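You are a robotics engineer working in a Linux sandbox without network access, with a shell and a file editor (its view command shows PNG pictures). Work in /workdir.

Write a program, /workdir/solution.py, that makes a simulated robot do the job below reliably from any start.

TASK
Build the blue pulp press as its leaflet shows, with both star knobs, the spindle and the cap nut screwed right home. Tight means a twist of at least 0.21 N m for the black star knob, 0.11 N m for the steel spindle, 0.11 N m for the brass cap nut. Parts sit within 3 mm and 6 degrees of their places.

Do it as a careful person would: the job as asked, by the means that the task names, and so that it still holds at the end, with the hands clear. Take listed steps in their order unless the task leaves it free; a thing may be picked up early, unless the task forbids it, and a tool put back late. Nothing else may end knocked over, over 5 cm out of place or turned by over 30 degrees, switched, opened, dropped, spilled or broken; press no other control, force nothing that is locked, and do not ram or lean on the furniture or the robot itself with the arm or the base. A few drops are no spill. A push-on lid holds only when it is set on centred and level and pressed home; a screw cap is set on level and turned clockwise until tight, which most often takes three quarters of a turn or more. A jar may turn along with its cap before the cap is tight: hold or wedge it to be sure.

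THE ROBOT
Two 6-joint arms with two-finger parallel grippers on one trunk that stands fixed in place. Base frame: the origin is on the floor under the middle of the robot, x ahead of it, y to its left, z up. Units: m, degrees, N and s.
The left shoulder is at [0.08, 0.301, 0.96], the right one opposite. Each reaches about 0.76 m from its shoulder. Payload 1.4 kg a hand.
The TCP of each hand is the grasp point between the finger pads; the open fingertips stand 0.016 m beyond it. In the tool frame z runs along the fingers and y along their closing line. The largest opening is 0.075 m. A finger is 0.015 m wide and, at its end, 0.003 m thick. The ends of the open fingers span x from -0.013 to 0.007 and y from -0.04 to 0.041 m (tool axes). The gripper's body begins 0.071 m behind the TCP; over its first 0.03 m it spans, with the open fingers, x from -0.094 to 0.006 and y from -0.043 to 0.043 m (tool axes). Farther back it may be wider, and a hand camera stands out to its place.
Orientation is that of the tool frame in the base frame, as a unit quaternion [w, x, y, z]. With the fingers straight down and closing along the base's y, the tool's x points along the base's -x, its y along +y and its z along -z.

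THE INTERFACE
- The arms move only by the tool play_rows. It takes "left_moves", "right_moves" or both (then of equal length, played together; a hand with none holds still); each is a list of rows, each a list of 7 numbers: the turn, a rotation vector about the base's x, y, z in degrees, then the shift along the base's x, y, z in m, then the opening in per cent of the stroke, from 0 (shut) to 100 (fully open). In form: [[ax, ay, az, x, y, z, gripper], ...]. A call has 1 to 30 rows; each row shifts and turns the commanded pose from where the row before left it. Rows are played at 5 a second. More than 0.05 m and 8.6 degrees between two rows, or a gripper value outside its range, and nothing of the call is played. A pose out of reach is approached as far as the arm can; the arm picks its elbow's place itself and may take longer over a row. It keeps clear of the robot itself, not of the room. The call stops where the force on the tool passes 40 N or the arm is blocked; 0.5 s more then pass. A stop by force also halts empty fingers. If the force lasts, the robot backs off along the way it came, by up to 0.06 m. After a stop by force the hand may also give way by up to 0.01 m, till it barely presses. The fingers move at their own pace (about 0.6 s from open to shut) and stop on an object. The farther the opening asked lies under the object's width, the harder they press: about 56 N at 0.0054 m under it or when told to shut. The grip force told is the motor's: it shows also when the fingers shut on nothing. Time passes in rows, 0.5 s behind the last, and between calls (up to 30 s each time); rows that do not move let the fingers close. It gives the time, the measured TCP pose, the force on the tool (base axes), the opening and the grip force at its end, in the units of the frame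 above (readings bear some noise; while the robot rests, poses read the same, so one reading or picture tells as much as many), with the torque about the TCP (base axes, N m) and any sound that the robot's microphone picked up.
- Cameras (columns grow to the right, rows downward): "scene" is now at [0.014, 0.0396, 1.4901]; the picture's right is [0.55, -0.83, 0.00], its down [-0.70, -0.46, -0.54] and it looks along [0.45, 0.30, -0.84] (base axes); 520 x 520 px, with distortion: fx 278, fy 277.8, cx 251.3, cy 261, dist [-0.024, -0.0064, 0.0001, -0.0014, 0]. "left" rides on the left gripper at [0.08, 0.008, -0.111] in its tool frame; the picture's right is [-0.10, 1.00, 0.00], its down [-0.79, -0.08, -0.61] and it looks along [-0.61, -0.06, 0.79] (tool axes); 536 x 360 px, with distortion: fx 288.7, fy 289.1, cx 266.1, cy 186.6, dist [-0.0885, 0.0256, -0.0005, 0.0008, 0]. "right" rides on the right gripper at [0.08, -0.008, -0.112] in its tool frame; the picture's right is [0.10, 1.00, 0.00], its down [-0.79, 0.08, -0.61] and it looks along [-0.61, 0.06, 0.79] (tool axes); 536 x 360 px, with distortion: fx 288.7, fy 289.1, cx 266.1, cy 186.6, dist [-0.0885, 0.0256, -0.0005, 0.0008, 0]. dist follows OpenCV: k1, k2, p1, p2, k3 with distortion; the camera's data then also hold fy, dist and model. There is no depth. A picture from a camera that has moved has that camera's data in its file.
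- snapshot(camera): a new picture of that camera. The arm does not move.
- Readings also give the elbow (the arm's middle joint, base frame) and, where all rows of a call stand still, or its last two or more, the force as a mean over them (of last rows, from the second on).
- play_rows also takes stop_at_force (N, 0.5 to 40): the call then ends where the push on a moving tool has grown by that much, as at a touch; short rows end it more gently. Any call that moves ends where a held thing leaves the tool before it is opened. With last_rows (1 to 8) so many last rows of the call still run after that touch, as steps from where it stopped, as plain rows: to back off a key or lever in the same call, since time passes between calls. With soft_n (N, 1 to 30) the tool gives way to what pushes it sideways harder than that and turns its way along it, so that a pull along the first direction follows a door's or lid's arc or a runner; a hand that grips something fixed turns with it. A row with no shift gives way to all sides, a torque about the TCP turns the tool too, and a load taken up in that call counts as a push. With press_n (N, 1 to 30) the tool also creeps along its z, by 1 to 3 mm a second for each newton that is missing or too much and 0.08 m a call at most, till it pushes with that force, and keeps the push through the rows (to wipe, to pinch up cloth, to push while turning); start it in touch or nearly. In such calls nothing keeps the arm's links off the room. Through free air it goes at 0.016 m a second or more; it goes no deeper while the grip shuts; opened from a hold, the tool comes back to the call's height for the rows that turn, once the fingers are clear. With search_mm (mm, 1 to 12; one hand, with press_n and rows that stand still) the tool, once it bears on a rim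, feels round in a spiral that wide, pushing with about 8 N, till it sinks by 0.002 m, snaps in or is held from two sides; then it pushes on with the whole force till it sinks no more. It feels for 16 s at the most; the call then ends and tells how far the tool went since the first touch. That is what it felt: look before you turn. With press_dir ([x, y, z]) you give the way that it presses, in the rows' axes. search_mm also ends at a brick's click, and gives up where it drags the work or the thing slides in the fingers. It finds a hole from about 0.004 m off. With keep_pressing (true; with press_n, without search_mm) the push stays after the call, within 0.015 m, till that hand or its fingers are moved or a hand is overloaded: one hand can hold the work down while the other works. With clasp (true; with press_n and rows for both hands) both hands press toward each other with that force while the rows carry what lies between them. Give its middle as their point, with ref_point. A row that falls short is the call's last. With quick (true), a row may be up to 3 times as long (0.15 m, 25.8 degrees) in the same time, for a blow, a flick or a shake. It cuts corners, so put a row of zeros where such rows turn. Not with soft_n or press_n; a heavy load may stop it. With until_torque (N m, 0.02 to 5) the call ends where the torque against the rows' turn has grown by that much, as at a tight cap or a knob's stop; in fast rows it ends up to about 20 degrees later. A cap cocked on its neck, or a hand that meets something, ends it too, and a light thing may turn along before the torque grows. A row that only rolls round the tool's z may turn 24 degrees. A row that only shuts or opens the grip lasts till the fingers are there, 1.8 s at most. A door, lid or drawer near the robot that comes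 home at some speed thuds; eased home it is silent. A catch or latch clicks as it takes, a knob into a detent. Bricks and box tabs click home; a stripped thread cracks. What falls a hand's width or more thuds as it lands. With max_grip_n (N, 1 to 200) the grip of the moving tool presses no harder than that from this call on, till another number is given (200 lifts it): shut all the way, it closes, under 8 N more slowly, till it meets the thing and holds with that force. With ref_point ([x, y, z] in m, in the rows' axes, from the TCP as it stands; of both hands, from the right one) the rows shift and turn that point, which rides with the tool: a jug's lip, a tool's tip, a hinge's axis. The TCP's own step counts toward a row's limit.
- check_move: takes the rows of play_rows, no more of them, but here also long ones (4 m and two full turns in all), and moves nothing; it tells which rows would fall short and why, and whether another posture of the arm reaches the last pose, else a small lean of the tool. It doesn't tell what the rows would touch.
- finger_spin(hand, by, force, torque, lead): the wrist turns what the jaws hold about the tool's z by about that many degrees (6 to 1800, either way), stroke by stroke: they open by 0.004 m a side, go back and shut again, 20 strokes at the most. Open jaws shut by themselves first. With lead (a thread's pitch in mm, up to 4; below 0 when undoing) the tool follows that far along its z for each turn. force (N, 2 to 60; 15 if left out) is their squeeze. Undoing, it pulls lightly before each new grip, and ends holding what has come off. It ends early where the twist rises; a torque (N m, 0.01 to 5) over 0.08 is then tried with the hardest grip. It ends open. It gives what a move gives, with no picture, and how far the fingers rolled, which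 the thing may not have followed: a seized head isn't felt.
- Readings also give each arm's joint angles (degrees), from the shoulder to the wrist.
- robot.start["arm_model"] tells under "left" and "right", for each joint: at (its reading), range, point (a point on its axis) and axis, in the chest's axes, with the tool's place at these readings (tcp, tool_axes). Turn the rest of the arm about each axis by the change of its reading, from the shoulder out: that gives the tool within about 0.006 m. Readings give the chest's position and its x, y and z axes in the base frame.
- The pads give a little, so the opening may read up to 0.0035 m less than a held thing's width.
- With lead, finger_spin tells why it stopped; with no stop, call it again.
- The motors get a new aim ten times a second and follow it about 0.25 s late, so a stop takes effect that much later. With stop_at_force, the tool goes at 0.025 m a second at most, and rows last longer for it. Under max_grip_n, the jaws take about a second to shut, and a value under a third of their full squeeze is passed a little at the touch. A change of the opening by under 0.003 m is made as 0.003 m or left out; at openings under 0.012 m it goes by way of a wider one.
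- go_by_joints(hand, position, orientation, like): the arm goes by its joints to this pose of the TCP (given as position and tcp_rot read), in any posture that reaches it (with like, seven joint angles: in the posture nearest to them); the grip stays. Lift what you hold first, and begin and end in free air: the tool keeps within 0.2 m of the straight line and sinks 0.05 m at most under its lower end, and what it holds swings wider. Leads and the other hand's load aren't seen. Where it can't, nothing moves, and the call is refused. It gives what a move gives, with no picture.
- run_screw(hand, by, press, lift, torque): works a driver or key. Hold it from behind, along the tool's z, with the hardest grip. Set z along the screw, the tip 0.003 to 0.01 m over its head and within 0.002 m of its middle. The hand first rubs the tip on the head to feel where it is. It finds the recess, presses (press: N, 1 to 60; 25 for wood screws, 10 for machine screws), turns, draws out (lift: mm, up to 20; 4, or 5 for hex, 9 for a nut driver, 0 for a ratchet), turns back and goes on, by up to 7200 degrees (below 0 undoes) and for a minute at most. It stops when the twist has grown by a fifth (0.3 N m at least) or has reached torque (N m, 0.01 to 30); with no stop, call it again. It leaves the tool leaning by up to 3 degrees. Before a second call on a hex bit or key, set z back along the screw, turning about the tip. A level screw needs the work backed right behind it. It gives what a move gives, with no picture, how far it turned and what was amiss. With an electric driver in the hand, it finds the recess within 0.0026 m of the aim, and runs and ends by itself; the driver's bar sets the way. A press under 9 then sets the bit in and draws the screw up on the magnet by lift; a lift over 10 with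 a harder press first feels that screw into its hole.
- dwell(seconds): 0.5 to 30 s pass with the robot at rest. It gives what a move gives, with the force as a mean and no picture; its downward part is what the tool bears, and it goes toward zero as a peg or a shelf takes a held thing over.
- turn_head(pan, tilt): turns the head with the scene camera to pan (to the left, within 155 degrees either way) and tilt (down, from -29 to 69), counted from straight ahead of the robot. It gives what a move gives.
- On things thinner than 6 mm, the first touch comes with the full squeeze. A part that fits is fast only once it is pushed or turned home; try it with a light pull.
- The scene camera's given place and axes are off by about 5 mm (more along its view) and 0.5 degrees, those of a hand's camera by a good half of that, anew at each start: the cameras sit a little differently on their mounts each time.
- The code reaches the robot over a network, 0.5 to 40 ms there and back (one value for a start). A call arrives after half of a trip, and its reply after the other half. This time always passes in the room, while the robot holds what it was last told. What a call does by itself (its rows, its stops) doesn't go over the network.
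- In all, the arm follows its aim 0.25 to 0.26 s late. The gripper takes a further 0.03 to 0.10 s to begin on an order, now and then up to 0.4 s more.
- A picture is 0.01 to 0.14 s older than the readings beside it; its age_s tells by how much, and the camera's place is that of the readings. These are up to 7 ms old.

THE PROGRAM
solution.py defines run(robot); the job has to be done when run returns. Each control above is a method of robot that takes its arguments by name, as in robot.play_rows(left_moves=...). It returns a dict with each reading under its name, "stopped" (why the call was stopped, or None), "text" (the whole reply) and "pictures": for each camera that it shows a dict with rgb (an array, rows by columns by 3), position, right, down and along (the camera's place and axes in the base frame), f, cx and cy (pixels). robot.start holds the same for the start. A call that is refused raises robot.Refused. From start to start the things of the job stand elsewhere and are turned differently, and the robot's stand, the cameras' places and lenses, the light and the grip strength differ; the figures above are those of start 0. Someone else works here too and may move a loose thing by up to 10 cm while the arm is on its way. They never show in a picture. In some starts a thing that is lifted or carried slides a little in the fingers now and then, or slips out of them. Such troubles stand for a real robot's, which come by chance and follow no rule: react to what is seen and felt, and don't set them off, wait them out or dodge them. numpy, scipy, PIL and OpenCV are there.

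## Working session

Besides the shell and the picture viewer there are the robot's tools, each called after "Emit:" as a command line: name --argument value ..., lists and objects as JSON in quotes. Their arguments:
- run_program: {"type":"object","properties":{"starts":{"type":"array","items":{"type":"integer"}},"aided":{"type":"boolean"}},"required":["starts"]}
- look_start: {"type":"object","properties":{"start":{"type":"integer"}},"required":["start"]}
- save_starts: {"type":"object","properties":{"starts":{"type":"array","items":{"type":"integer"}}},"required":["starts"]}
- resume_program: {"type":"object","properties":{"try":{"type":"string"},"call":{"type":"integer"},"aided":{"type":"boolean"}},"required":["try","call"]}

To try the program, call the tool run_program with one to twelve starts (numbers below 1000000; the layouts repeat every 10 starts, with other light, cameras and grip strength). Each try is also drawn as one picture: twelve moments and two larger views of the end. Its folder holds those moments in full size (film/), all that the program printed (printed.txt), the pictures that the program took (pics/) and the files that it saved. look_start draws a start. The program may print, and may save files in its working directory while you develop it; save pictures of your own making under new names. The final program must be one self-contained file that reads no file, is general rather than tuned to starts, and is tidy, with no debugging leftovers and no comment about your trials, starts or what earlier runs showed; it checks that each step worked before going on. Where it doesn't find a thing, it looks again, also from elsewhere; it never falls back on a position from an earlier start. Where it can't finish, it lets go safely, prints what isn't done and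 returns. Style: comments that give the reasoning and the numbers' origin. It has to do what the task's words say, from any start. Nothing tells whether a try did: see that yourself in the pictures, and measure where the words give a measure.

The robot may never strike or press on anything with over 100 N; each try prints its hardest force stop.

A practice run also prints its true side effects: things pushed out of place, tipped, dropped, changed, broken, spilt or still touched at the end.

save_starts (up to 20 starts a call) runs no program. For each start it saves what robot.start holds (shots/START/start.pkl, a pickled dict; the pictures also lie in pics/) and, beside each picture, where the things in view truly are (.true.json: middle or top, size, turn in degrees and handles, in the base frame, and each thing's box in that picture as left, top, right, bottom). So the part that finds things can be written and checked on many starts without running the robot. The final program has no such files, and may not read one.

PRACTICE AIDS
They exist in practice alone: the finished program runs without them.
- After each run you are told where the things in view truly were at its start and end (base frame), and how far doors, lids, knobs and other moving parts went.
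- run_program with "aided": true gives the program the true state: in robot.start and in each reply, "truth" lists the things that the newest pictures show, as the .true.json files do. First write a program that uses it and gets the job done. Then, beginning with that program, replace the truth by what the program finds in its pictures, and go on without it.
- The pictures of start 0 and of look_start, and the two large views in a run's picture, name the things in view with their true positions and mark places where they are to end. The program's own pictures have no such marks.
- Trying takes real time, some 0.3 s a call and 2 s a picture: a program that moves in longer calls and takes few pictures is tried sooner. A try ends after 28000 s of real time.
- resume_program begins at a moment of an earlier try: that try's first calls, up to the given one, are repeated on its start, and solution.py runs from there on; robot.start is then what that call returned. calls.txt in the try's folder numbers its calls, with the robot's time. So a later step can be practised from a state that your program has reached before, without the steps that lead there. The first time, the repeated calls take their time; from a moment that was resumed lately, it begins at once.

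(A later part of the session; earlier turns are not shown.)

```bash
cd /workdir && cat src/00*.py src/10_shapes.py src/20_parts.py
```

```text
"""Builds the blue pulp press in the order of its leaflet.

Lengths are in m and angles in degrees, but shapes are drawn up in mm. A pose is a
4 x 4 matrix; most functions also take whole stacks of them.
"""
import copy
import functools
import itertools
from typing import NamedTuple

import cv2
import numpy as np
from scipy.optimize import least_squares
from scipy.sparse.csgraph import dijkstra
from scipy.spatial import ConvexHull, cKDTree
from scipy.spatial.distance import cdist
from scipy.spatial.transform import Rotation

MM = 0.001


# ---------------------------------------------------------------------------- poses

def shift(x=0.0, y=0.0, z=0.0):
    x, y, z = np.broadcast_arrays(x, y, z)
    T = np.tile(np.eye(4), x.shape + (1, 1))
    T[..., :3, 3] = np.stack([x, y, z], -1)
    return T


def turn(axis, degrees):
    a = np.radians(degrees)
    i, j = {"x": (1, 2), "y": (2, 0), "z": (0, 1)}[axis]
    T = np.tile(np.eye(4), np.shape(a) + (1, 1))
    T[..., i, i] = T[..., j, j] = np.cos(a)
    T[..., j, i], T[..., i, j] = np.sin(a), -np.sin(a)
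    return T


def pose(R, p):
    T = shift(*np.moveaxis(np.asarray(p, float), -1, 0))
    T[..., :3, :3] = R
    return T


def inverse(T):
    R = np.swapaxes(T[..., :3, :3], -1, -2)
    return pose(R, -(R @ T[..., :3, 3:])[..., 0])


def squared(T):
    """T with its axes at right angles again; rounding errors would grow with each update."""
    U, _, V = np.linalg.svd(T[:3, :3])
    return pose(U @ V, T[:3, 3])


def carried(T, points):
    """Points of the frame T, in the frame that T is given in."""
    moved = np.asarray(points) @ np.swapaxes(T[..., :3, :3], -1, -2)
    return moved + (T[..., :3, 3] if np.ndim(points) == 1 else T[..., None, :3, 3])


def nudged(T, twist):
    """T turned about its own origin (twist[:3]) and shifted (twist[3:]), in outer axes."""
    R = Rotation.from_rotvec(twist[..., :3], degrees=True).as_matrix()
    return pose(R @ T[..., :3, :3], T[..., :3, 3] + twist[..., 3:])


def gap(A, B):
    """The twist that takes pose A to pose B."""
    R = B[..., :3, :3] @ np.swapaxes(A[..., :3, :3], -1, -2)
    return np.concatenate([Rotation.from_matrix(R).as_rotvec(degrees=True),
                           B[..., :3, 3] - A[..., :3, 3]], -1)


def norm(v):
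    return np.sqrt(np.sum(np.square(v), -1))


def unit(v):
    return v / (norm(v)[..., None] + 1e-12)


def bearing(v):
    return np.degrees(np.arctan2(v[..., 1], v[..., 0]))


def wrapped(angle, period=360):
    return (angle + period / 2) % period - period / 2


def lean(T):
    """Angle between a pose's z and the vertical."""
    return np.degrees(np.arccos(np.clip(T[..., 2, 2], -1, 1)))


def grid(*axes):
    return [a.ravel() for a in np.meshgrid(*axes, indexing="ij")]


class Frame:
    """A pose that may ride on another: a part on the press or in a hand, a hand's camera."""

    def __init__(self, local, parent=None):
        self.local, self.parent = local, parent

    @property
    def T(self):
        return self.local if self.parent is None else self.parent.T @ self.local

    @T.setter
    def T(self, T):
        self.local = squared(T if self.parent is None else inverse(self.parent.T) @ T)

    def attach(self, parent):
        T, self.parent = self.T, parent
        self.T = T

    def chain(self):
        return [self] + (self.parent.chain() if self.parent else [])


# --------------------------------------------------------------------------- solids
# One description of each thing serves for its edges in a picture, for what it hides
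# and for the room that the arms have to leave it.

EDGE_STEP = 2 * MM      # about 3 px in a hand's close view: samples are near independent


def steps(length, least=2):
    """Evenly spread fractions along an edge."""
    n = max(least, int(length / EDGE_STEP))
    return (np.arange(n)[:, None] + 0.5) / n


class Tube:
    """A cylinder or cone about z. `seen` lists the edges worth matching: the rims at its
    bottom and top, the bore's rims over and under, and the sides."""

    def __init__(self, z0, z1, r, bore=0, top=None, at=np.eye(4), seen="btous"):
        self.z0, self.z1, self.r0, self.bore = z0 * MM, z1 * MM, r * MM, bore * MM
        self.r1 = self.r0 if top is None else top * MM
        self.at, self.seen = at, seen

    def radius(self, z):
        return self.r0 + (self.r1 - self.r0) * (z - self.z0) / (self.z1 - self.z0)

    @staticmethod
    def ring(r, z):
        a = 2 * np.pi * steps(2 * np.pi * r, 12)
        c, s = np.cos(a), np.sin(a)
        return np.c_[r * c, r * s, z + 0 * a], np.c_[-s, c, 0 * a]

    def rims(self):
        for key, r, z in (("b", self.r0, self.z0), ("t", self.r1, self.z1),
                          ("o", self.bore, self.z1), ("u", self.bore, self.z0)):
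            if key in self.seen and r > 0:
                yield self.ring(r, z)

    def skin(self):
        heights = np.linspace(self.z0, self.z1, 2 + int((self.z1 - self.z0) / (15 * MM)))
        return np.concatenate([self.ring(self.radius(z), z)[0][::4] for z in heights])

    def sides(self, eye):
        r, d = self.radius(eye[2]), norm(eye[:2])
        if "s" in self.seen and abs(r) < d:
            for a in np.arctan2(eye[1], eye[0]) + np.array([-1, 1]) * np.arccos(r / d):
                u = np.array([np.cos(a), np.sin(a)])
                yield segment(np.r_[self.r0 * u, self.z0], np.r_[self.r1 * u, self.z1])

    def blocks(self, P, D, slack):
        """Whether the segments from P to P + D run through it, deeper than `slack`."""
        dz = np.where(np.abs(D[:, 2]) < 1e-9, 1e-9, D[:, 2])
        ends = (np.array([[self.z0 + slack], [self.z1 - slack]]) - P[:, 2]) / dz
        t0, t1 = np.maximum(ends.min(0), 0), np.minimum(ends.max(0), 1)
        p, d = P[:, :2], D[:, :2]
        nearest = np.clip(-(p * d).sum(1) / ((d * d).sum(1) + 1e-15), t0, t1)
        t = np.stack([t0, nearest, t1])
        r = norm(p + d * t[..., None])
        inside = (r < self.radius(P[:, 2] + t * dz) - slack).any(0)
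        return (t1 > t0) & inside & (r.max(0) > (self.bore + slack if self.bore else -1))

    def distance(self, P):
        r, z = norm(P[:, :2]), P[:, 2]
        aside = r - self.radius(np.clip(z, self.z0, self.z1))
        return outside(np.maximum(aside, self.bore - r) if self.bore else aside,
                       np.maximum(z - self.z1, self.z0 - z))


class Hull:
    """The convex body round some points, with no edges to match."""

    def __init__(self, corners, at=np.eye(4)):
        self.corners, self.at = np.array(corners) * MM, at
        self.planes = np.unique(ConvexHull(self.corners).equations.round(9), axis=0)

    def rims(self):
        return ()

    def sides(self, eye):
        return ()

    def skin(self):
        return self.corners

    def blocks(self, P, D, slack):
        rate = D @ self.planes[:, :3].T
        rate[np.abs(rate) < 1e-9] = 1e-9
        t = -(P @ self.planes[:, :3].T + self.planes[:, 3] + slack) / rate
        return np.where(rate < 0, t, 0).max(1) < np.where(rate > 0, t, 1).min(1).clip(None, 1)

    def distance(self, P):
        return (P @ self.planes[:, :3].T + self.planes[:, 3]).max(1)


class Prism(Hull):
    """A convex outline drawn up along z."""

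    def __init__(self, z0, z1, outline, at=np.eye(4), seen="bts"):
        super().__init__([(x, y, z) for z in (z0, z1) for x, y in outline], at)
        self.loops, self.seen = self.corners.reshape(2, -1, 3), seen

    def rims(self):
        for key, loop in zip("bt", self.loops):
            if key in self.seen:
                sides = np.roll(loop, -1, 0) - loop
                run = np.r_[0, np.cumsum(norm(sides))]
                along = steps(run[-1])[:, 0] * run[-1]
                i = np.searchsorted(run, along) - 1
                yield loop[i] + unit(sides[i]) * (along - run[i])[:, None], unit(sides[i])

    def sides(self, eye):
        if "s" in self.seen:
            low, high = self.loops
            a = wrapped(bearing(low - eye) - bearing(low.mean(0) - eye))
            for i in (a.argmin(), a.argmax()):
                yield segment(low[i], high[i])

    def skin(self):
        return np.concatenate([self.corners] + [P[::5] for P, _ in self.rims()])


class Outline(Hull):
    """A line of edges that hides nothing."""

    def __init__(self, corners, at=np.eye(4)):
        self.corners, self.at = np.array(corners) * MM, at

    def rims(self):
        return [segment(a, b) for a, b in zip(self.corners, self.corners[1:])]

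    def blocks(self, P, D, slack):
        return np.zeros(len(P), bool)

    def distance(self, P):
        return np.ones(len(P))


def segment(a, b):
    t = steps(norm(b - a))
    return a + t * (b - a), np.tile(unit(b - a), (len(t), 1))


def outside(a, b):
    """Distance from a body, given the distances across it and along it."""
    return np.where((a > 0) & (b > 0), np.hypot(a, b), np.maximum(a, b))


def rounded(centres, r):
    """Outline round circles of radius r whose centres are listed anticlockwise."""
    c = np.array(centres, float)
    facing = bearing(np.roll(c, -1, 0) - c) - 90
    points = []
    for centre, start, end in zip(c, np.roll(facing, 1), facing):
        a = np.radians(start + np.linspace(0, (end - start) % 360, 5))
        points += list(centre + r * np.c_[np.cos(a), np.sin(a)])
    return points


def box(x0, x1, y0, y1, r=0):
    corners = [(x1 - r, y0 + r), (x1 - r, y1 - r), (x0 + r, y1 - r), (x0 + r, y0 + r)]
    return rounded(corners, r) if r else corners


def at(x=0, y=0, z=0):
    return shift(x * MM, y * MM, z * MM)


class Shape:
    """Solids that make up one rigid thing."""

    def __init__(self, *solids):
        self.solids = [(s, inverse(s.at)) for s in solids]
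        self.skin = np.concatenate([carried(s.at, s.skin()) for s in solids])
        self.centre = (self.skin.min(0) + self.skin.max(0)) / 2
        self.radius = norm(self.skin - self.centre).max()
        self.rims = [(np.zeros((0, 3)),) * 2]
        for s in solids:
            middle = s.skin().mean(0)[2]
            for P, tangent in s.rims():
                # Where a rim only runs through a neighbouring solid there is no edge.
                probe = carried(s.at, P + [0, 0, MM] * np.sign(middle - P[:, 2:]))
                open_ = np.ones(len(P), bool)
                for other, back in self.solids:
                    if other is not s:
                        open_ &= other.distance(carried(back, probe)) > -0.1 * MM
                self.rims.append((carried(s.at, P[open_]), tangent[open_] @ s.at[:3, :3].T))

    def edges(self, eye):
        """Points on its edges as seen from `eye`, and the edges' directions there."""
        found = self.rims + [(carried(s.at, P), tangent @ s.at[:3, :3].T)
                             for s, back in self.solids for P, tangent in s.sides(carried(back, eye))]
        return [np.concatenate(a) for a in zip(*found)]

    def hides(self, P, eye):
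        hidden = np.zeros(len(P), bool)
        near = np.flatnonzero(passing(P, eye, self.centre[None])[:, 0] < self.radius + MM)
        for s, back in self.solids if len(near) else ():
            Q = carried(back, P[near])
            hidden[near] |= s.blocks(Q, carried(back, eye) - Q, 0.3 * MM)
        return hidden

    def distance(self, P):
        return np.min([s.distance(carried(back, P)) for s, back in self.solids], 0)


def passing(P, eye, centres):
    """How near the lines of sight from `eye` to the points P pass the centres."""
    D, C = P - eye, centres - eye
    along, length = D @ C.T, (D * D).sum(1)[:, None] + 1e-12
    t = np.clip(along / length, 0, 1)
    return np.sqrt(np.maximum((C * C).sum(1) - 2 * t * along + t * t * length, 0))


class Thing(Frame):
    def __init__(self, name, shape, T, parent=None):
        super().__init__(T, parent)
        self.name, self.shape = name, shape

    def hides(self, P, eye):
        back = inverse(self.T)
        return self.shape.hides(carried(back, P), carried(back, eye))


# ------------------------------------------------------------------------ the press
# Sizes in mm, measured in close pictures of the parts. Each part's origin is the middle
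# of its underside as it sits in the press. The base's x runs through both rods and its
# tongue points along -y.

RODS = (-75, 75)
ROD_TOP = 176
CUP_RING = -82.4

SHAPES = {
    "base": Shape(
        Prism(0, 11.5, box(-97.7, 97.7, -53.7, 53.7, 18), seen="bt"),
        Prism(0, 11.5, box(-30.8, 30.8, -112.7, 0, 18), seen="bt"),
        Tube(11.5, 16.8, 24.5, 22.4, at=at(y=CUP_RING), seen="o"),
        Tube(11.5, 46, 39.2, top=30.3, seen="bs"),
        Tube(46, 52.5, 48.4, seen=""),
        Tube(46, 61, 51.7, 48.2, seen="btos"),
        *[Tube(11.5, 62, 15.4, top=11.9, at=at(x)) for x in RODS],
        *[Tube(62, ROD_TOP, 4, at=at(x), seen="ts") for x in RODS]),
    "cup": Shape(Tube(1.4, 32.4, 20, 19.9, top=23, seen="btos"), Tube(0, 2, 19, seen="")),
    "dish": Shape(
        Tube(0, 21.6, 46, 43, seen="btos"), Tube(0, 4, 43, seen="t"), Tube(4, 13, 3, seen="s"),
        Tube(45, 74.4, 5, at=at(z=7.3) @ turn("x", 90), seen="ts"),
        *[Prism(4, 12, box(35, 43, -4, 4), at=turn("z", a), seen="")
          for a in (45, 135, 225, 315)]),
    "disc": Shape(Tube(0, 14, 29, 4.1)),
    "basket": Shape(Tube(0, 60, 34, 31)),
    "ram": Shape(Tube(0, 8, 30), Tube(8, 60, 10.6)),
    "pillar": Shape(Tube(0, 80, 10, 5.3)),
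    "yoke": Shape(
        Prism(0, 18, box(-66, -10, -10, 10), seen="bt"),
        Prism(0, 18, box(10, 66, -10, 10), seen="bt"),
        Tube(0, 18, 17.9, 8, seen="bts"), Tube(18, 22, 13, 9, seen="btos"),
        *[Tube(0, 18, 14.9, 4.5, at=at(x)) for x in RODS]),
    "knob": Shape(
        Prism(7, 21, rounded([(10.8 * np.sin(a), -10.8 * np.cos(a))
                              for a in np.radians(range(0, 360, 72))], 5.7)),
        Tube(0, 7, 9, seen="bs"), Tube(20.5, 21, 4, seen="t")),
    "spindle": Shape(
        Tube(0, 36, 6.7, seen="bs"), Tube(36, 52, 14.5, seen="bts"), Tube(52, 75.5, 5, seen="ts"),
        Tube(75.5, 86, 3, seen="ts")),
    "wheel": Shape(Tube(0, 8, 40, 31), Tube(0, 24, 13, 5.4, seen="tos")),
    "nut": Shape(Tube(0, 10, 12), Tube(10, 15, 11, top=9, seen="s"),
                 Tube(15, 19.5, 9, top=4, seen="s")),
    "holder": Shape(
        Prism(0, 7.5, box(-26, 26, -75, 75, 6), seen="bt"),
        Tube(7.5, 47, 14, 8, at=at(y=52), seen="btos"),
        *[Tube(7.5, 30, 3.5, at=at(y=y), seen="") for y in (-4, -54)]),
    "leaflet": Shape(
        Prism(-8, 0, box(-213, 213, -5, 320), at=at(z=6) @ turn("x", 56), seen=""),
        Outline([(-213, 100, 0), (-213, 0, 0), (213, 0, 0), (213, 100, 0)],
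                at=at(z=6) @ turn("x", 52))),
}


class Part(NamedTuple):
    """How a part is held and where it goes; lengths in mm."""
    pinch: float        # height at which the fingers take it
    width: float        # its width there
    squeeze: float      # N
    weight: float       # N, from its size and material
    host: str           # the part that guides it to its place
    seats: list         # that place, in the host's frame
    entry: float        # height over the seat at which the host begins to guide it
    play: float         # how far off centre it still goes in
    turns: int = 0      # how many turned positions look and fit alike; 0 for a round part
    thread: float = 0   # height over the seat at which it stops sliding and must be turned
    pitch: float = 0
    tight: float = 0    # N m, as the task asks


# In the order of the leaflet.
PARTS = {
    "cup": Part(24, 45, 12, 0.2, "base", [at(y=CUP_RING, z=11.5)], 5.3, 2),
    "dish": Part(16, 6, 40, 0.8, "base", [at(z=52.5)], 8.5, 2, turns=1),
    "disc": Part(12.5, 58, 25, 0.3, "dish", [at(z=4)], 9, 1),
    "basket": Part(48, 68, 25, 0.8, "dish", [at(z=4)], 14, 1),
    "ram": Part(54, 21, 30, 0.3, "basket", [at(z=14)], 46, 1),
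    "pillar": Part(60, 20, 30, 0.5, "base", [at(x, z=62) for x in RODS], ROD_TOP - 62, 1.3),
    "yoke": Part(15, 36, 40, 0.8, "base", [at(z=142)], ROD_TOP - 142, 0.8, turns=2),
    "knob": Part(15.5, 32, 20, 0.2, "base", [at(x, z=160) for x in RODS], ROD_TOP - 160, 1,
                 thread=7.5, pitch=1.25, tight=0.21),
    "spindle": Part(46, 29, 30, 0.8, "yoke", [at(z=-14)], 36, 1, thread=20, pitch=3, tight=0.11),
    "wheel": Part(21, 26, 30, 0.4, "spindle", [at(z=52)], 34, 1),
    "nut": Part(14, 24, 20, 0.3, "spindle", [at(z=76)], 10, 1, thread=6, pitch=1, tight=0.11),
}cat: 'src/00*.py': No such file or directory
```

```bash
cd /workdir && cat src/30_kinematics.py src/40_vision.py src/45_search.py
```

```text
# ----------------------------------------------------------------------- the arms' build
# From robot.start["arm_model"]. Of the seven joints that are read, the third never moves;
# the other six are: swing, shoulder, elbow, and the wrist's pitch, yaw and roll.
# `side` is 1 for the left arm and -1 for the right, its mirror image.

SIDES = {"left": 1, "right": -1}
LOWEST = np.array([-148, -88, 2, -88, 2, -118.0])
HIGHEST = np.array([173, 118, 175, 88, 178, 118.0])
UPPER_ARM, FOREARM, WRIST = 0.264, np.hypot(0.245, 0.06), 0.074
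CROOK = np.degrees(np.arctan2(0.06, 0.245))     # the elbow's reading with the arm straight
TOOL = shift(0.044, 0, 0.1663)                  # the TCP, from where yaw and roll axes meet
STIFFNESS = np.radians([80, 80, 80, 10, 10, 10])    # N m a degree, from force against lag
DOWN = turn("y", 180)                           # fingers down, camera towards -x
WIDEST = 0.075


def shoulder(side):
    return np.array([0.06, 0.3 * side, 0.96])


def links(side, q):
    """The frames that follow the six joints. Each link lies along its frame's z."""
    q = np.moveaxis(q, -1, 0)
    swing = shift(*shoulder(side)) @ turn("z", -side * q[0])
    upper = swing @ shift(0.02) @ turn("y", q[1])
    fore = upper @ shift(z=UPPER_ARM) @ turn("y", q[2] - CROOK)
    pitch = fore @ shift(z=FOREARM) @ turn("y", q[3] + CROOK)
    yaw = pitch @ shift(z=WRIST) @ turn("x", -side * (q[4] - 90))
    return swing, upper, fore, pitch, yaw, yaw @ turn("z", -side * q[5])


def tool_pose(side, q):
    return links(side, q)[5] @ TOOL


def jacobian(side, q, point=None):
    """The tool's twist (at `point`, else at the TCP) for one degree of each joint."""
    frames = links(side, q)
    point = (frames[5] @ TOOL)[:3, 3] if point is None else point
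    columns = []
    for T, axis, sign in zip(frames, (2, 1, 1, 1, 0, 2), (-side, 1, 1, 1, -side, -side)):
        w = sign * T[:3, axis]
        columns.append(np.r_[w, np.radians(np.cross(w, point - T[:3, 3]))])
    return np.array(columns).T


def joints_for(side, T):
    """Joint angles for a tool pose, elbow up. Out of reach, the arm comes out straight."""
    x, z = T[..., :3, 0], T[..., :3, 2]
    wrist = (T @ inverse(TOOL))[..., :3, 3] - shoulder(side)
    swing = turn("z", bearing(wrist))
    out, across = swing[..., :3, 0], swing[..., :3, 1]
    pitch = np.arctan2((z * out).sum(-1), z[..., 2]) % (2 * np.pi)
    a = norm(wrist[..., :2]) - 0.02 - WRIST * np.sin(pitch)
    b = wrist[..., 2] - WRIST * np.cos(pitch)
    bend = np.arccos(np.clip((a * a + b * b - UPPER_ARM ** 2 - FOREARM ** 2)
                             / (2 * UPPER_ARM * FOREARM), -1, 1))
    lift = np.arctan2(a, b) - np.arctan2(FOREARM * np.sin(bend),
                                         UPPER_ARM + FOREARM * np.cos(bend))
    yaw = np.arccos(np.clip(-side * (z * across).sum(-1), -1, 1))
    x0 = (swing @ turn("y", np.degrees(pitch)))[..., :3, 0]
    roll = -side * np.arctan2((np.cross(x0, x) * z).sum(-1), (x0 * x).sum(-1))
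    lift, bend, pitch, yaw, roll = np.degrees([lift, bend, pitch, yaw, roll])
    return np.stack([-side * bearing(wrist), lift, bend + CROOK,
                     pitch - lift - bend - CROOK, yaw, roll], -1)


def leeway(q):
    """Degrees to the nearest joint limit. An elbow within 10 degrees of straight counts as
    one, for there the robot's own solution strays, and so does a wrist near gimbal lock."""
    low = np.maximum(LOWEST, [-180, -180, CROOK + 10, -180, 15, -180])
    high = np.minimum(HIGHEST, [180, 180, 180, 180, 165, 180])
    return np.minimum(q - low, high - q).min(-1)


# The hand in its tool frame, in mm, measured in pictures. A finger is a wedge; its sections
# are (z, back edge's x, thickness), and its front face lies at x = 7.
FINGER = [(16, -6, 3), (-12, -30, 7.5), (-54, -67, 25), (-70, -80, 25)]
# The left hand's finger outlines as its camera sees them, y counted from each pad's face.
FINGER_OUTLINES = {
    -1: [(-38, -1.1, -22.4), (-5.6, 0.6, 13.9), (5.7, 0, 16.3), (7.1, -2.2, 15.7),
         (7.1, -7.1, -11.6), (6.9, -24.8, -53.4), (7, -24.7, -61)],
    1: [(-29.8, 1, -13.6), (-5.9, 0.2, 14.9), (5.5, 0.6, 17.1), (6.8, 2.9, 16.5),
        (7.2, 7.6, -11.7), (6.5, 24, -49.2), (4.7, 25.3, -66)]}


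def hand_shape(opening):
    """Fingers and rail, for what they hide."""
    solids = [Prism(-90, -66, box(-94, 8, -50, 50), seen="")]
    for sign in (-1, 1):
        for pair in zip(FINGER, FINGER[1:]):
            solids.append(Hull([(x, sign * y, z) for z, back, thick in pair
                                for x in (back - 1, 8) for y in (0, thick + 1)],
                               shift(y=sign * opening / 2)))
    return Shape(*solids)


def finger_outlines(side, opening):
    return Shape(*[Outline(np.array(line) * [1, side, 1], shift(y=sign * side * opening / 2))
                   for sign, line in FINGER_OUTLINES.items()])


def finger_balls(opening):
    balls = []
    for z in (14, 7, -1, -11, -23, -37, -51, -63):
        back, thick = (np.interp(-z, [-f[0] for f in FINGER], [f[i] for f in FINGER])
                       for i in (1, 2))
        r = max(thick / 2, 2)
        for x in np.linspace(back + r, 7 - r, 3 if z > 5 else 4):
            balls += [(x, sign * (opening / MM / 2 + r), z, r) for sign in (-1, 1)]
    return np.array(balls) * MM


def body_balls(side):
    """Balls (x, y, z, radius) that cover the arm short of its fingers, link by link."""
    hand = [(x, y, -80, 13) for x in (-4, -24, -44, -64, -84) for y in (-34, -12, 12, 34)]
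    hand += [(-44, 0, -105, 30), (-44, 0, -135, 30), (-82, 0, -97, 16),
             (87, 8 * side, -120, 19), (62, 6 * side, -123, 8), (45, 4 * side, -124, 8),
             (28, 3 * side, -125, 8), (10, 0, -125, 10)]
    upper = [(0, 0, z, 48) for z in (150, 205, 264)]
    fore = [(-58 * (1 - z / 252), 0, z, 40) for z in range(0, 250, 50)] + [(0, 0, 252, 43)]
    pitch = [(0, 0, 74, 35), (-55, 0, 74, 37), (-45, 0, 30, 30)]
    return [np.array(b) * MM for b in (upper, fore, pitch, hand)]


def arm_balls(side, q, extra=np.zeros((0, 4))):
    """The arm as balls in the base frame, with `extra` ones that ride on the tool."""
    frames = links(side, q)
    upper, fore, pitch, hand = body_balls(side)
    groups = [(frames[1], upper), (frames[2], fore), (frames[3], pitch),
              (frames[5] @ TOOL, np.r_[hand, extra])]
    return (np.concatenate([carried(T, b[:, :3]) for T, b in groups], -2),
            np.concatenate([b[:, 3] for _, b in groups]))


# The robot's own trunk: the beam that carries both shoulders and the post of its head.
TRUNK = Thing("trunk", Shape(Prism(700, 905, box(-70, 155, -430, 430), seen=""),
                             Tube(900, 1450, 45, at=at(-30), seen="")), np.eye(4))


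# --------------------------------------------------------------------------- pictures

class View:
    """A picture, the frame of its camera, and the hands and arms that stood in its way."""

    def __init__(self, picture, camera, hands, balls):
        self.rgb, self.camera, self.hands, self.balls = picture["rgb"], camera, hands, balls
        self.focal = np.array([picture["f"], picture["fy"]])
        self.middle = np.array([picture["cx"], picture["cy"]])
        self.lens = picture["dist"]
        self.size = np.array(self.rgb.shape[1::-1])
        self.slope = slopes(self.rgb)

    @property
    def eye(self):
        return self.camera.T[:3, 3]

    def project(self, P):
        """Pixels of points; those behind the camera or far aside land outside the picture."""
        C = carried(inverse(self.camera.T), P)
        xy = C[..., :2] / np.maximum(C[..., 2:], 1e-6)
        x, y, rr = xy[..., 0], xy[..., 1], np.square(xy).sum(-1)
        k1, k2, p1, p2, k3 = self.lens
        bent = (xy * (1 + rr * (k1 + rr * (k2 + rr * k3)))[..., None]
                + np.stack([2 * p1 * x * y + p2 * (rr + 2 * x * x),
                            2 * p2 * x * y + p1 * (rr + 2 * y * y)], -1))
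        return np.where((rr < 2.2)[..., None], bent * self.focal + self.middle, -99.0)

    def inside(self, uv):
        return ((uv > 3) & (uv < self.size - 4)).all(-1)

    def shows(self, P, things):
        """Which of the points are in the picture with nothing in front of them."""
        shown = self.inside(self.project(P))
        shown[shown] = in_sight(P[shown], self.eye, self.hands + list(things), self.balls)
        return shown

    def edges(self, thing, things):
        """A thing's visible edge points, their pixels, the normals there, and how much each
        counts: samples that lie within 3 px of each other tell nothing new."""
        T = thing.T
        P, tangent = thing.shape.edges(carried(inverse(T), self.eye))
        P, tangent = carried(T, P), tangent @ T[:3, :3].T
        shown = self.shows(P, things)
        P, tangent = P[shown], tangent[shown]
        uv = self.project(P)
        along = (self.project(P + 0.1 * EDGE_STEP * tangent) - uv) * 10
        return P, uv, unit(along)[:, ::-1] * [-1, 1], np.minimum(norm(along) / 3, 1)

    def contrast(self, uv, normal):
        """The colour's slope across and along the expected edges."""
        gx, gy = (sampled(g, uv) for g in self.slope)
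        nx, ny = normal[..., :1], normal[..., 1:]
        return norm(gx * nx + gy * ny), norm(gx * ny - gy * nx)

    def match(self, uv, normal, reach):
        """Offset to the best edge within `reach` px along each normal, and its clearness."""
        offsets = np.arange(-reach, reach + 0.01, 0.5)
        a, b = self.contrast(uv[:, None] + offsets[:, None] * normal[:, None], normal[:, None])
        peak = np.zeros(a.shape, bool)
        peak[:, 1:-1] = (a[:, 1:-1] > a[:, :-2]) & (a[:, 1:-1] >= a[:, 2:])
        merit = (peak & (a > 1.5 * b)) * np.minimum(a, CLEAR_EDGE)
        merit = merit * np.exp(-2 * (offsets / reach) ** 2)
        i, j = np.arange(len(uv)), merit.argmax(1).clip(1, len(offsets) - 2)
        before, top, after = a[i, j - 1], a[i, j], a[i, j + 1]
        summit = 0.25 * (before - after) / np.minimum(before - 2 * top + after, -1e-9)
        found = merit[i, j] > 0
        return (np.where(found, offsets[j] + summit, 0),
                found * np.clip((top - FAINT_EDGE) / (CLEAR_EDGE - FAINT_EDGE), 0, 1))


# Slopes as a share of the local brightness for each px: the cameras' grain stays under the
# first figure, and the outline of a white part on the white table reaches about half the second.
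FAINT_EDGE, CLEAR_EDGE = 0.02, 0.09


def slopes(rgb):
    smooth = cv2.GaussianBlur(rgb.astype(np.float32), (0, 0), 0.7)
    level = cv2.GaussianBlur(smooth.mean(2), (0, 0), 3)[..., None] + 30
    return [cv2.Scharr(smooth, -1, *d) / (32 * level) for d in ((1, 0), (0, 1))]


def sampled(image, uv):
    """An image's values at a table of pixels."""
    return cv2.remap(image, uv.astype(np.float32), None, cv2.INTER_LINEAR)


def in_sight(P, eye, things, balls):
    clear = (passing(P, eye, balls[:, :3]) > balls[:, 3]).all(1)
    for thing in things:
        clear[clear] = ~thing.hides(P[clear], eye)
    return clear


def spread(turns=(0, 0, 0), shifts=(0, 0, 0)):
    """How far a frame may be off: one column of twist for each unit of its prior."""
    return np.diag(np.r_[np.broadcast_to(turns, 3), np.broadcast_to(shifts, 3) * MM])


def fit(views, subjects, things, freedom, reaches=(8, 8, 5, 5, 3, 3, 2, 2)):
    """Moves the frames in `freedom` till the subjects' edges lie on those of the pictures.

    `things` may hide them. Returns the share of each subject's edges that was found, the
    length of edge in view (in samples), and each frame's remaining covariance.
    """
    ends = np.cumsum([A.shape[1] for A in freedom.values()])
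    blocks = {frame: slice(end - A.shape[1], end)
              for (frame, A), end in zip(freedom.items(), ends)}
    state = np.zeros(ends[-1])
    for reach in reaches:
        rows, offsets, weights = [np.zeros((0, len(state)))], [[]], [[]]
        found, in_view = dict.fromkeys(subjects, 0), dict.fromkeys(subjects, 1e-9)
        for view, thing in itertools.product(views, subjects):
            P, uv, normal, share = view.edges(thing, things)
            if len(P) == 0:
                continue
            offset, clear = view.match(uv, normal, reach)
            found[thing] += share @ ((np.abs(offset) < 1) * np.minimum(4 * clear, 1))
            in_view[thing] += share.sum()
            pull = np.stack([((view.project(P + 1e-5 * e) - uv) * normal).sum(1) / 1e-5
                             for e in np.eye(3)], 1)
            J = np.zeros((len(P), len(state)))
            for sign, chain in ((1, thing.chain()), (-1, view.camera.chain())):
                for frame in (f for f in chain if f in freedom):
                    lever = np.radians(np.cross(P - frame.T[:3, 3], pull))
                    J[:, blocks[frame]] += sign * np.c_[lever, pull] @ freedom[frame]
            rows.append(J), offsets.append(offset), weights.append(share * clear)
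        J, offset, weight = map(np.concatenate, (rows, offsets, weights))
        step = np.zeros(len(state))
        for _ in range(4):
            w = weight / (1 + ((offset - J @ step) / (reach / 4)) ** 2)
            information = J.T @ (J * w[:, None]) + np.eye(len(state))
            step = np.linalg.solve(information, J.T @ (w * offset) - state)
        state += step
        changes = {f: inverse(f.T) @ nudged(f.T, A @ step[blocks[f]]) for f, A in freedom.items()}
        for frame, change in changes.items():
            frame.local = squared(frame.local @ change)
    doubt = np.linalg.inv(information)
    return ({t: found[t] / in_view[t] for t in subjects}, in_view,
            {f: A @ doubt[blocks[f], blocks[f]] @ A.T for f, A in freedom.items()})


def hunt(views, subjects, things, frame, twists):
    """Gives `frame` the one of many small twists that lays most edges on the pictures'."""
    motions = nudged(frame.T, twists) @ inverse(frame.T)
    merit = np.zeros(len(twists))
    for view in views:
        riding = frame in view.camera.chain()
        for thing in subjects:
            P, _, normal, share = view.edges(thing, things)
            every = max(1, len(P) // 120)
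            if len(P):
                uv = view.project(carried(inverse(motions) if riding else motions, P[::every]))
                a, b = view.contrast(uv, normal[None, ::every])
                merit += every * np.clip(a - b, 0, CLEAR_EDGE / 2) @ share[::every]
    frame.T = nudged(frame.T, twists[merit.argmax()])


def twist_grid(*directions):
    """All sums of multiples: each direction is (twist, how many times either way)."""
    counts = grid(*[np.arange(-n, n + 1) for _, n in directions])
    return sum(np.outer(c, twist) for c, (twist, _) in zip(counts, directions))


def turning(axis, degrees, about=np.zeros(3)):
    """A small turn as a twist; `about` is its centre, from the frame's origin."""
    return degrees * np.r_[axis, np.radians(np.cross(about, axis))]


def sliding(axis, mm):
    return np.r_[0, 0, 0, np.asarray(axis) * mm * MM]


# ------------------------------------------------------------ finding things on the table

# Ranges of brightness, warmth (log red over blue) and greenness, with the table as white.
MATERIALS = {
    "blue": ((0.15, 0.6), (-1.1, -0.4), (-0.05, 0.22)),
    "wood": ((0.4, 1.05), (0.35, 0.95), (-0.02, 0.14)),
    "brass": ((0.3, 1.3), (0.45, 2.5), (0.14, 0.8)),
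    "red": ((0.15, 0.55), (0.6, 1.7), (-0.8, -0.22)),
    "black": ((-1, 0.35), (-0.25, 0.25), (-0.12, 0.18)),
    "steel": ((0.2, 2), (-0.25, 0.25), (-0.06, 0.22)),
    "white": ((0.55, 1.5), (-0.12, 0.12), (-0.06, 0.06)),
}
MADE_OF = dict(base="blue", yoke="blue", holder="wood", ram="wood", nut="brass", wheel="red",
               knob="black", cup="white", disc="white", dish="steel", basket="steel",
               pillar="steel", spindle="steel")


def tints(view, centre):
    """A picture's brightness, warmth and greenness against the table round `centre`."""
    x, y = grid(*[np.linspace(-0.3, 0.3, 40)] * 2)
    P = centre + np.c_[x, y, 0 * x]
    smooth = cv2.GaussianBlur(view.rgb.astype(np.float32), (0, 0), 0.8)
    uv = view.project(P[view.shows(P, [])])
    seen = sampled(smooth, uv[None])[0] if len(uv) > 50 else smooth.reshape(-1, 3)
    seen = seen[np.argsort(seen.sum(1))]
    rgb = smooth / np.median(seen[int(0.55 * len(seen)):int(0.9 * len(seen))], 0)
    r, g, b = np.log(rgb + 0.02).transpose(2, 0, 1)
    return np.dstack([rgb.mean(2), r - b, g - (r + b) / 2])


def likeness(tint, material):
    """1 inside a material's ranges, fading to 0 just outside."""
    low, high = np.array(MATERIALS[material], np.float32).T
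    return np.clip(1 - (np.maximum(low - tint, tint - high) / [0.08, 0.1, 0.04]).max(-1), 0, 1)


def innards(shape):
    """Points well inside a shape: from any side they show its colour."""
    low, high = shape.skin.min(0), shape.skin.max(0)
    P = np.random.default_rng(0).uniform(low, high, (4000, 3))
    depth = -shape.distance(P)
    return P[depth > min(0.5 * depth.max(), 3 * MM)][:40]


class Chart:
    """Pictures laid on level planes over the table and averaged. An edge or a colour stays
    sharp only on the plane at its own height, so a shape can be slid over all of them."""

    CELL = 2 * MM

    def __init__(self, views, origin, size, known=()):
        self.views, self.origin = views, origin
        self.cells = (np.array(size) / (4 * self.CELL)).astype(int) * 4
        self.tints = [tints(v, origin[:3, 3]) for v in views]
        self.open = [self.unblocked(v, known) for v in views]
        self.layers = {}

    def place(self, i, j, z=0.0):
        """The pose of cell (i, j), which counts along the origin's x and y."""
        middle = (self.cells - 1) / 2
        return self.origin @ shift((i - middle[0]) * self.CELL, (j - middle[1]) * self.CELL, z)

    def unblocked(self, view, known):
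        """Where a picture shows neither the robot itself nor things that are known."""
        u, v = grid(*[np.arange(2, n, 4.0) for n in view.size])
        lens = np.c_[np.diag(view.focal), view.middle]
        xy = cv2.undistortPoints(np.c_[u, v][:, None], np.r_[lens, [[0, 0, 1]]], view.lens)[:, 0]
        rays = unit(np.c_[xy, np.ones(len(xy))]) @ view.camera.T[:3, :3].T
        far = (view.eye[2] - self.origin[2, 3]) / np.maximum(-rays[:, 2:], 0.2)
        clear = in_sight(view.eye + rays * far, view.eye, view.hands + list(known), view.balls)
        clear = cv2.erode(np.float32(clear.reshape(len(set(u)), -1).T), np.ones((3, 3)),
                          borderValue=0)
        return cv2.resize(clear, tuple(view.size))

    def laid(self, z):
        """For each picture, its pixels on the plane at height z and how much they count."""
        i, j = np.meshgrid(*[np.arange(1.5, n, 4) for n in self.cells], indexing="ij")
        P = self.place(i, j, z)[..., :3, 3]
        for view, clear in zip(self.views, self.open):
            uv = view.project(P).astype(np.float32)
            sight = view.eye - P
            detail = view.focal[0] * MM * np.sqrt(np.abs(sight[..., 2]) / norm(sight) ** 3)
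            weight = cv2.erode(np.float32(sampled(clear, uv) * np.minimum(detail, 0.8)),
                               np.ones((3, 3)))
            yield [cv2.resize(a, tuple(self.cells[::-1])) for a in (uv, weight)]

    def layer(self, z, cue):
        """The mean over the pictures of a cue on the plane at z mm."""
        if (z, cue) not in self.layers:
            total, weights = 0, 0.05
            for view, tint, (uv, weight) in zip(self.views, self.tints, self.laid(z * MM)):
                if cue == "edges":
                    # Complex numbers, their angle twice that of the edge's normal.
                    gy, gx = slopes(sampled(view.rgb, uv))
                    xx, yy, xy = (cv2.GaussianBlur((a * b).sum(2), (0, 0), 0.7)
                                  for a, b in ((gx, gx), (gy, gy), (gx, gy)))
                    value = (xx - yy + 2j * xy) / (xx + yy + (2 * FAINT_EDGE) ** 2)
                elif cue == "glints":
                    # Bare steel is full of small lights and darks; shadows are smooth.
                    busy = np.minimum(np.hypot(*map(norm, view.slope)) / CLEAR_EDGE, 1)
                    bare = cv2.erode(np.float32(likeness(tint, "steel")), np.ones((3, 3)))
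                    value = sampled(cv2.GaussianBlur(busy * bare, (0, 0), 1), uv)
                elif cue == "vivid":
                    value = np.float32(norm(sampled(tint, uv)[..., 1:] - [0, 0.05]) > 0.4)
                else:
                    value = likeness(sampled(tint, uv), cue)
                total, weights = total + value * weight, weights + weight
            self.layers[z, cue] = np.complex64(total / weights)
        return self.layers[z, cue]

    def slide(self, cue, P, factors=1):
        """For each cell, the mean of a cue at points P from it, each times its factor."""
        total, step = np.zeros(self.cells, np.complex64), 4 if cue == "edges" else 8
        for p, factor in zip(P, np.complex64(factors * np.ones(len(P)))):
            layer = self.layer(step * int(round(p[2] / MM / step)), cue)
            d = np.rint(p[:2] / self.CELL).astype(int).clip(-self.cells, self.cells)
            here, there = (tuple(map(slice, np.maximum(e, 0), self.cells + np.minimum(e, 0)))
                           for e in (-d, d))
            total[here] += layer[there] * factor
        return total.real / len(P)

    def candidates(self, name, rest, yaws, count):
        """The likeliest poses of a part that rests as in `rest`, turned by one of the yaws."""
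        shape = SHAPES[name]
        above = carried(inverse(rest), carried(rest, shape.centre) + [0, 0, 1])
        P, tangent = shape.edges(above)
        keep = ~shape.hides(P, above) & (np.abs(tangent @ rest[2, :3]) < 0.4)
        every = 1 + keep.sum() // 100
        P, tangent, inner = P[keep][::every], tangent[keep][::every], innards(shape)
        a = np.linspace(0, 2 * np.pi, 30, endpoint=False)
        round_it = shape.centre + np.c_[0 * a, 30 * np.sin(a), 58 * np.cos(a)] * MM
        merit = []
        for T in turn("z", np.array(yaws, float)) @ rest:
            if name == "spindle":
                # It mirrors the table and is too small to show an outline from afar.
                merit.append(self.slide("glints", carried(T, inner))
                             - self.slide("glints", carried(T, round_it)))
            else:
                factors = -np.exp(-2j * np.radians(bearing(tangent @ T[:3, :3].T)))
                hue = self.slide(MADE_OF[name], carried(T, inner[:12]))
                merit.append(self.slide("edges", carried(T, P), factors) * np.minimum(hue / 0.6, 1))
        best, yaw, found = np.max(merit, 0), np.array(yaws)[np.argmax(merit, 0)], []
        while len(found) < count and best.max() > 0.03:
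            i, j = np.unravel_index(best.argmax(), best.shape)
            found.append(self.place(i, j) @ turn("z", yaw[i, j]) @ rest)
            cv2.circle(best, (int(j), int(i)), int(0.6 * shape.radius / self.CELL), 0, -1)
        return found

    def colour_share(self, thing, things):
        """How much of a thing has its material's colour, where it is in sight."""
        P, shares = carried(thing.T, innards(thing.shape)), [[0]]
        for view, tint in zip(self.views, self.tints):
            uv = view.project(P[view.shows(P, things)])
            if len(uv):
                shares.append(likeness(sampled(tint, uv[None])[0], MADE_OF[thing.name]))
        return np.concatenate(shares).mean()
```

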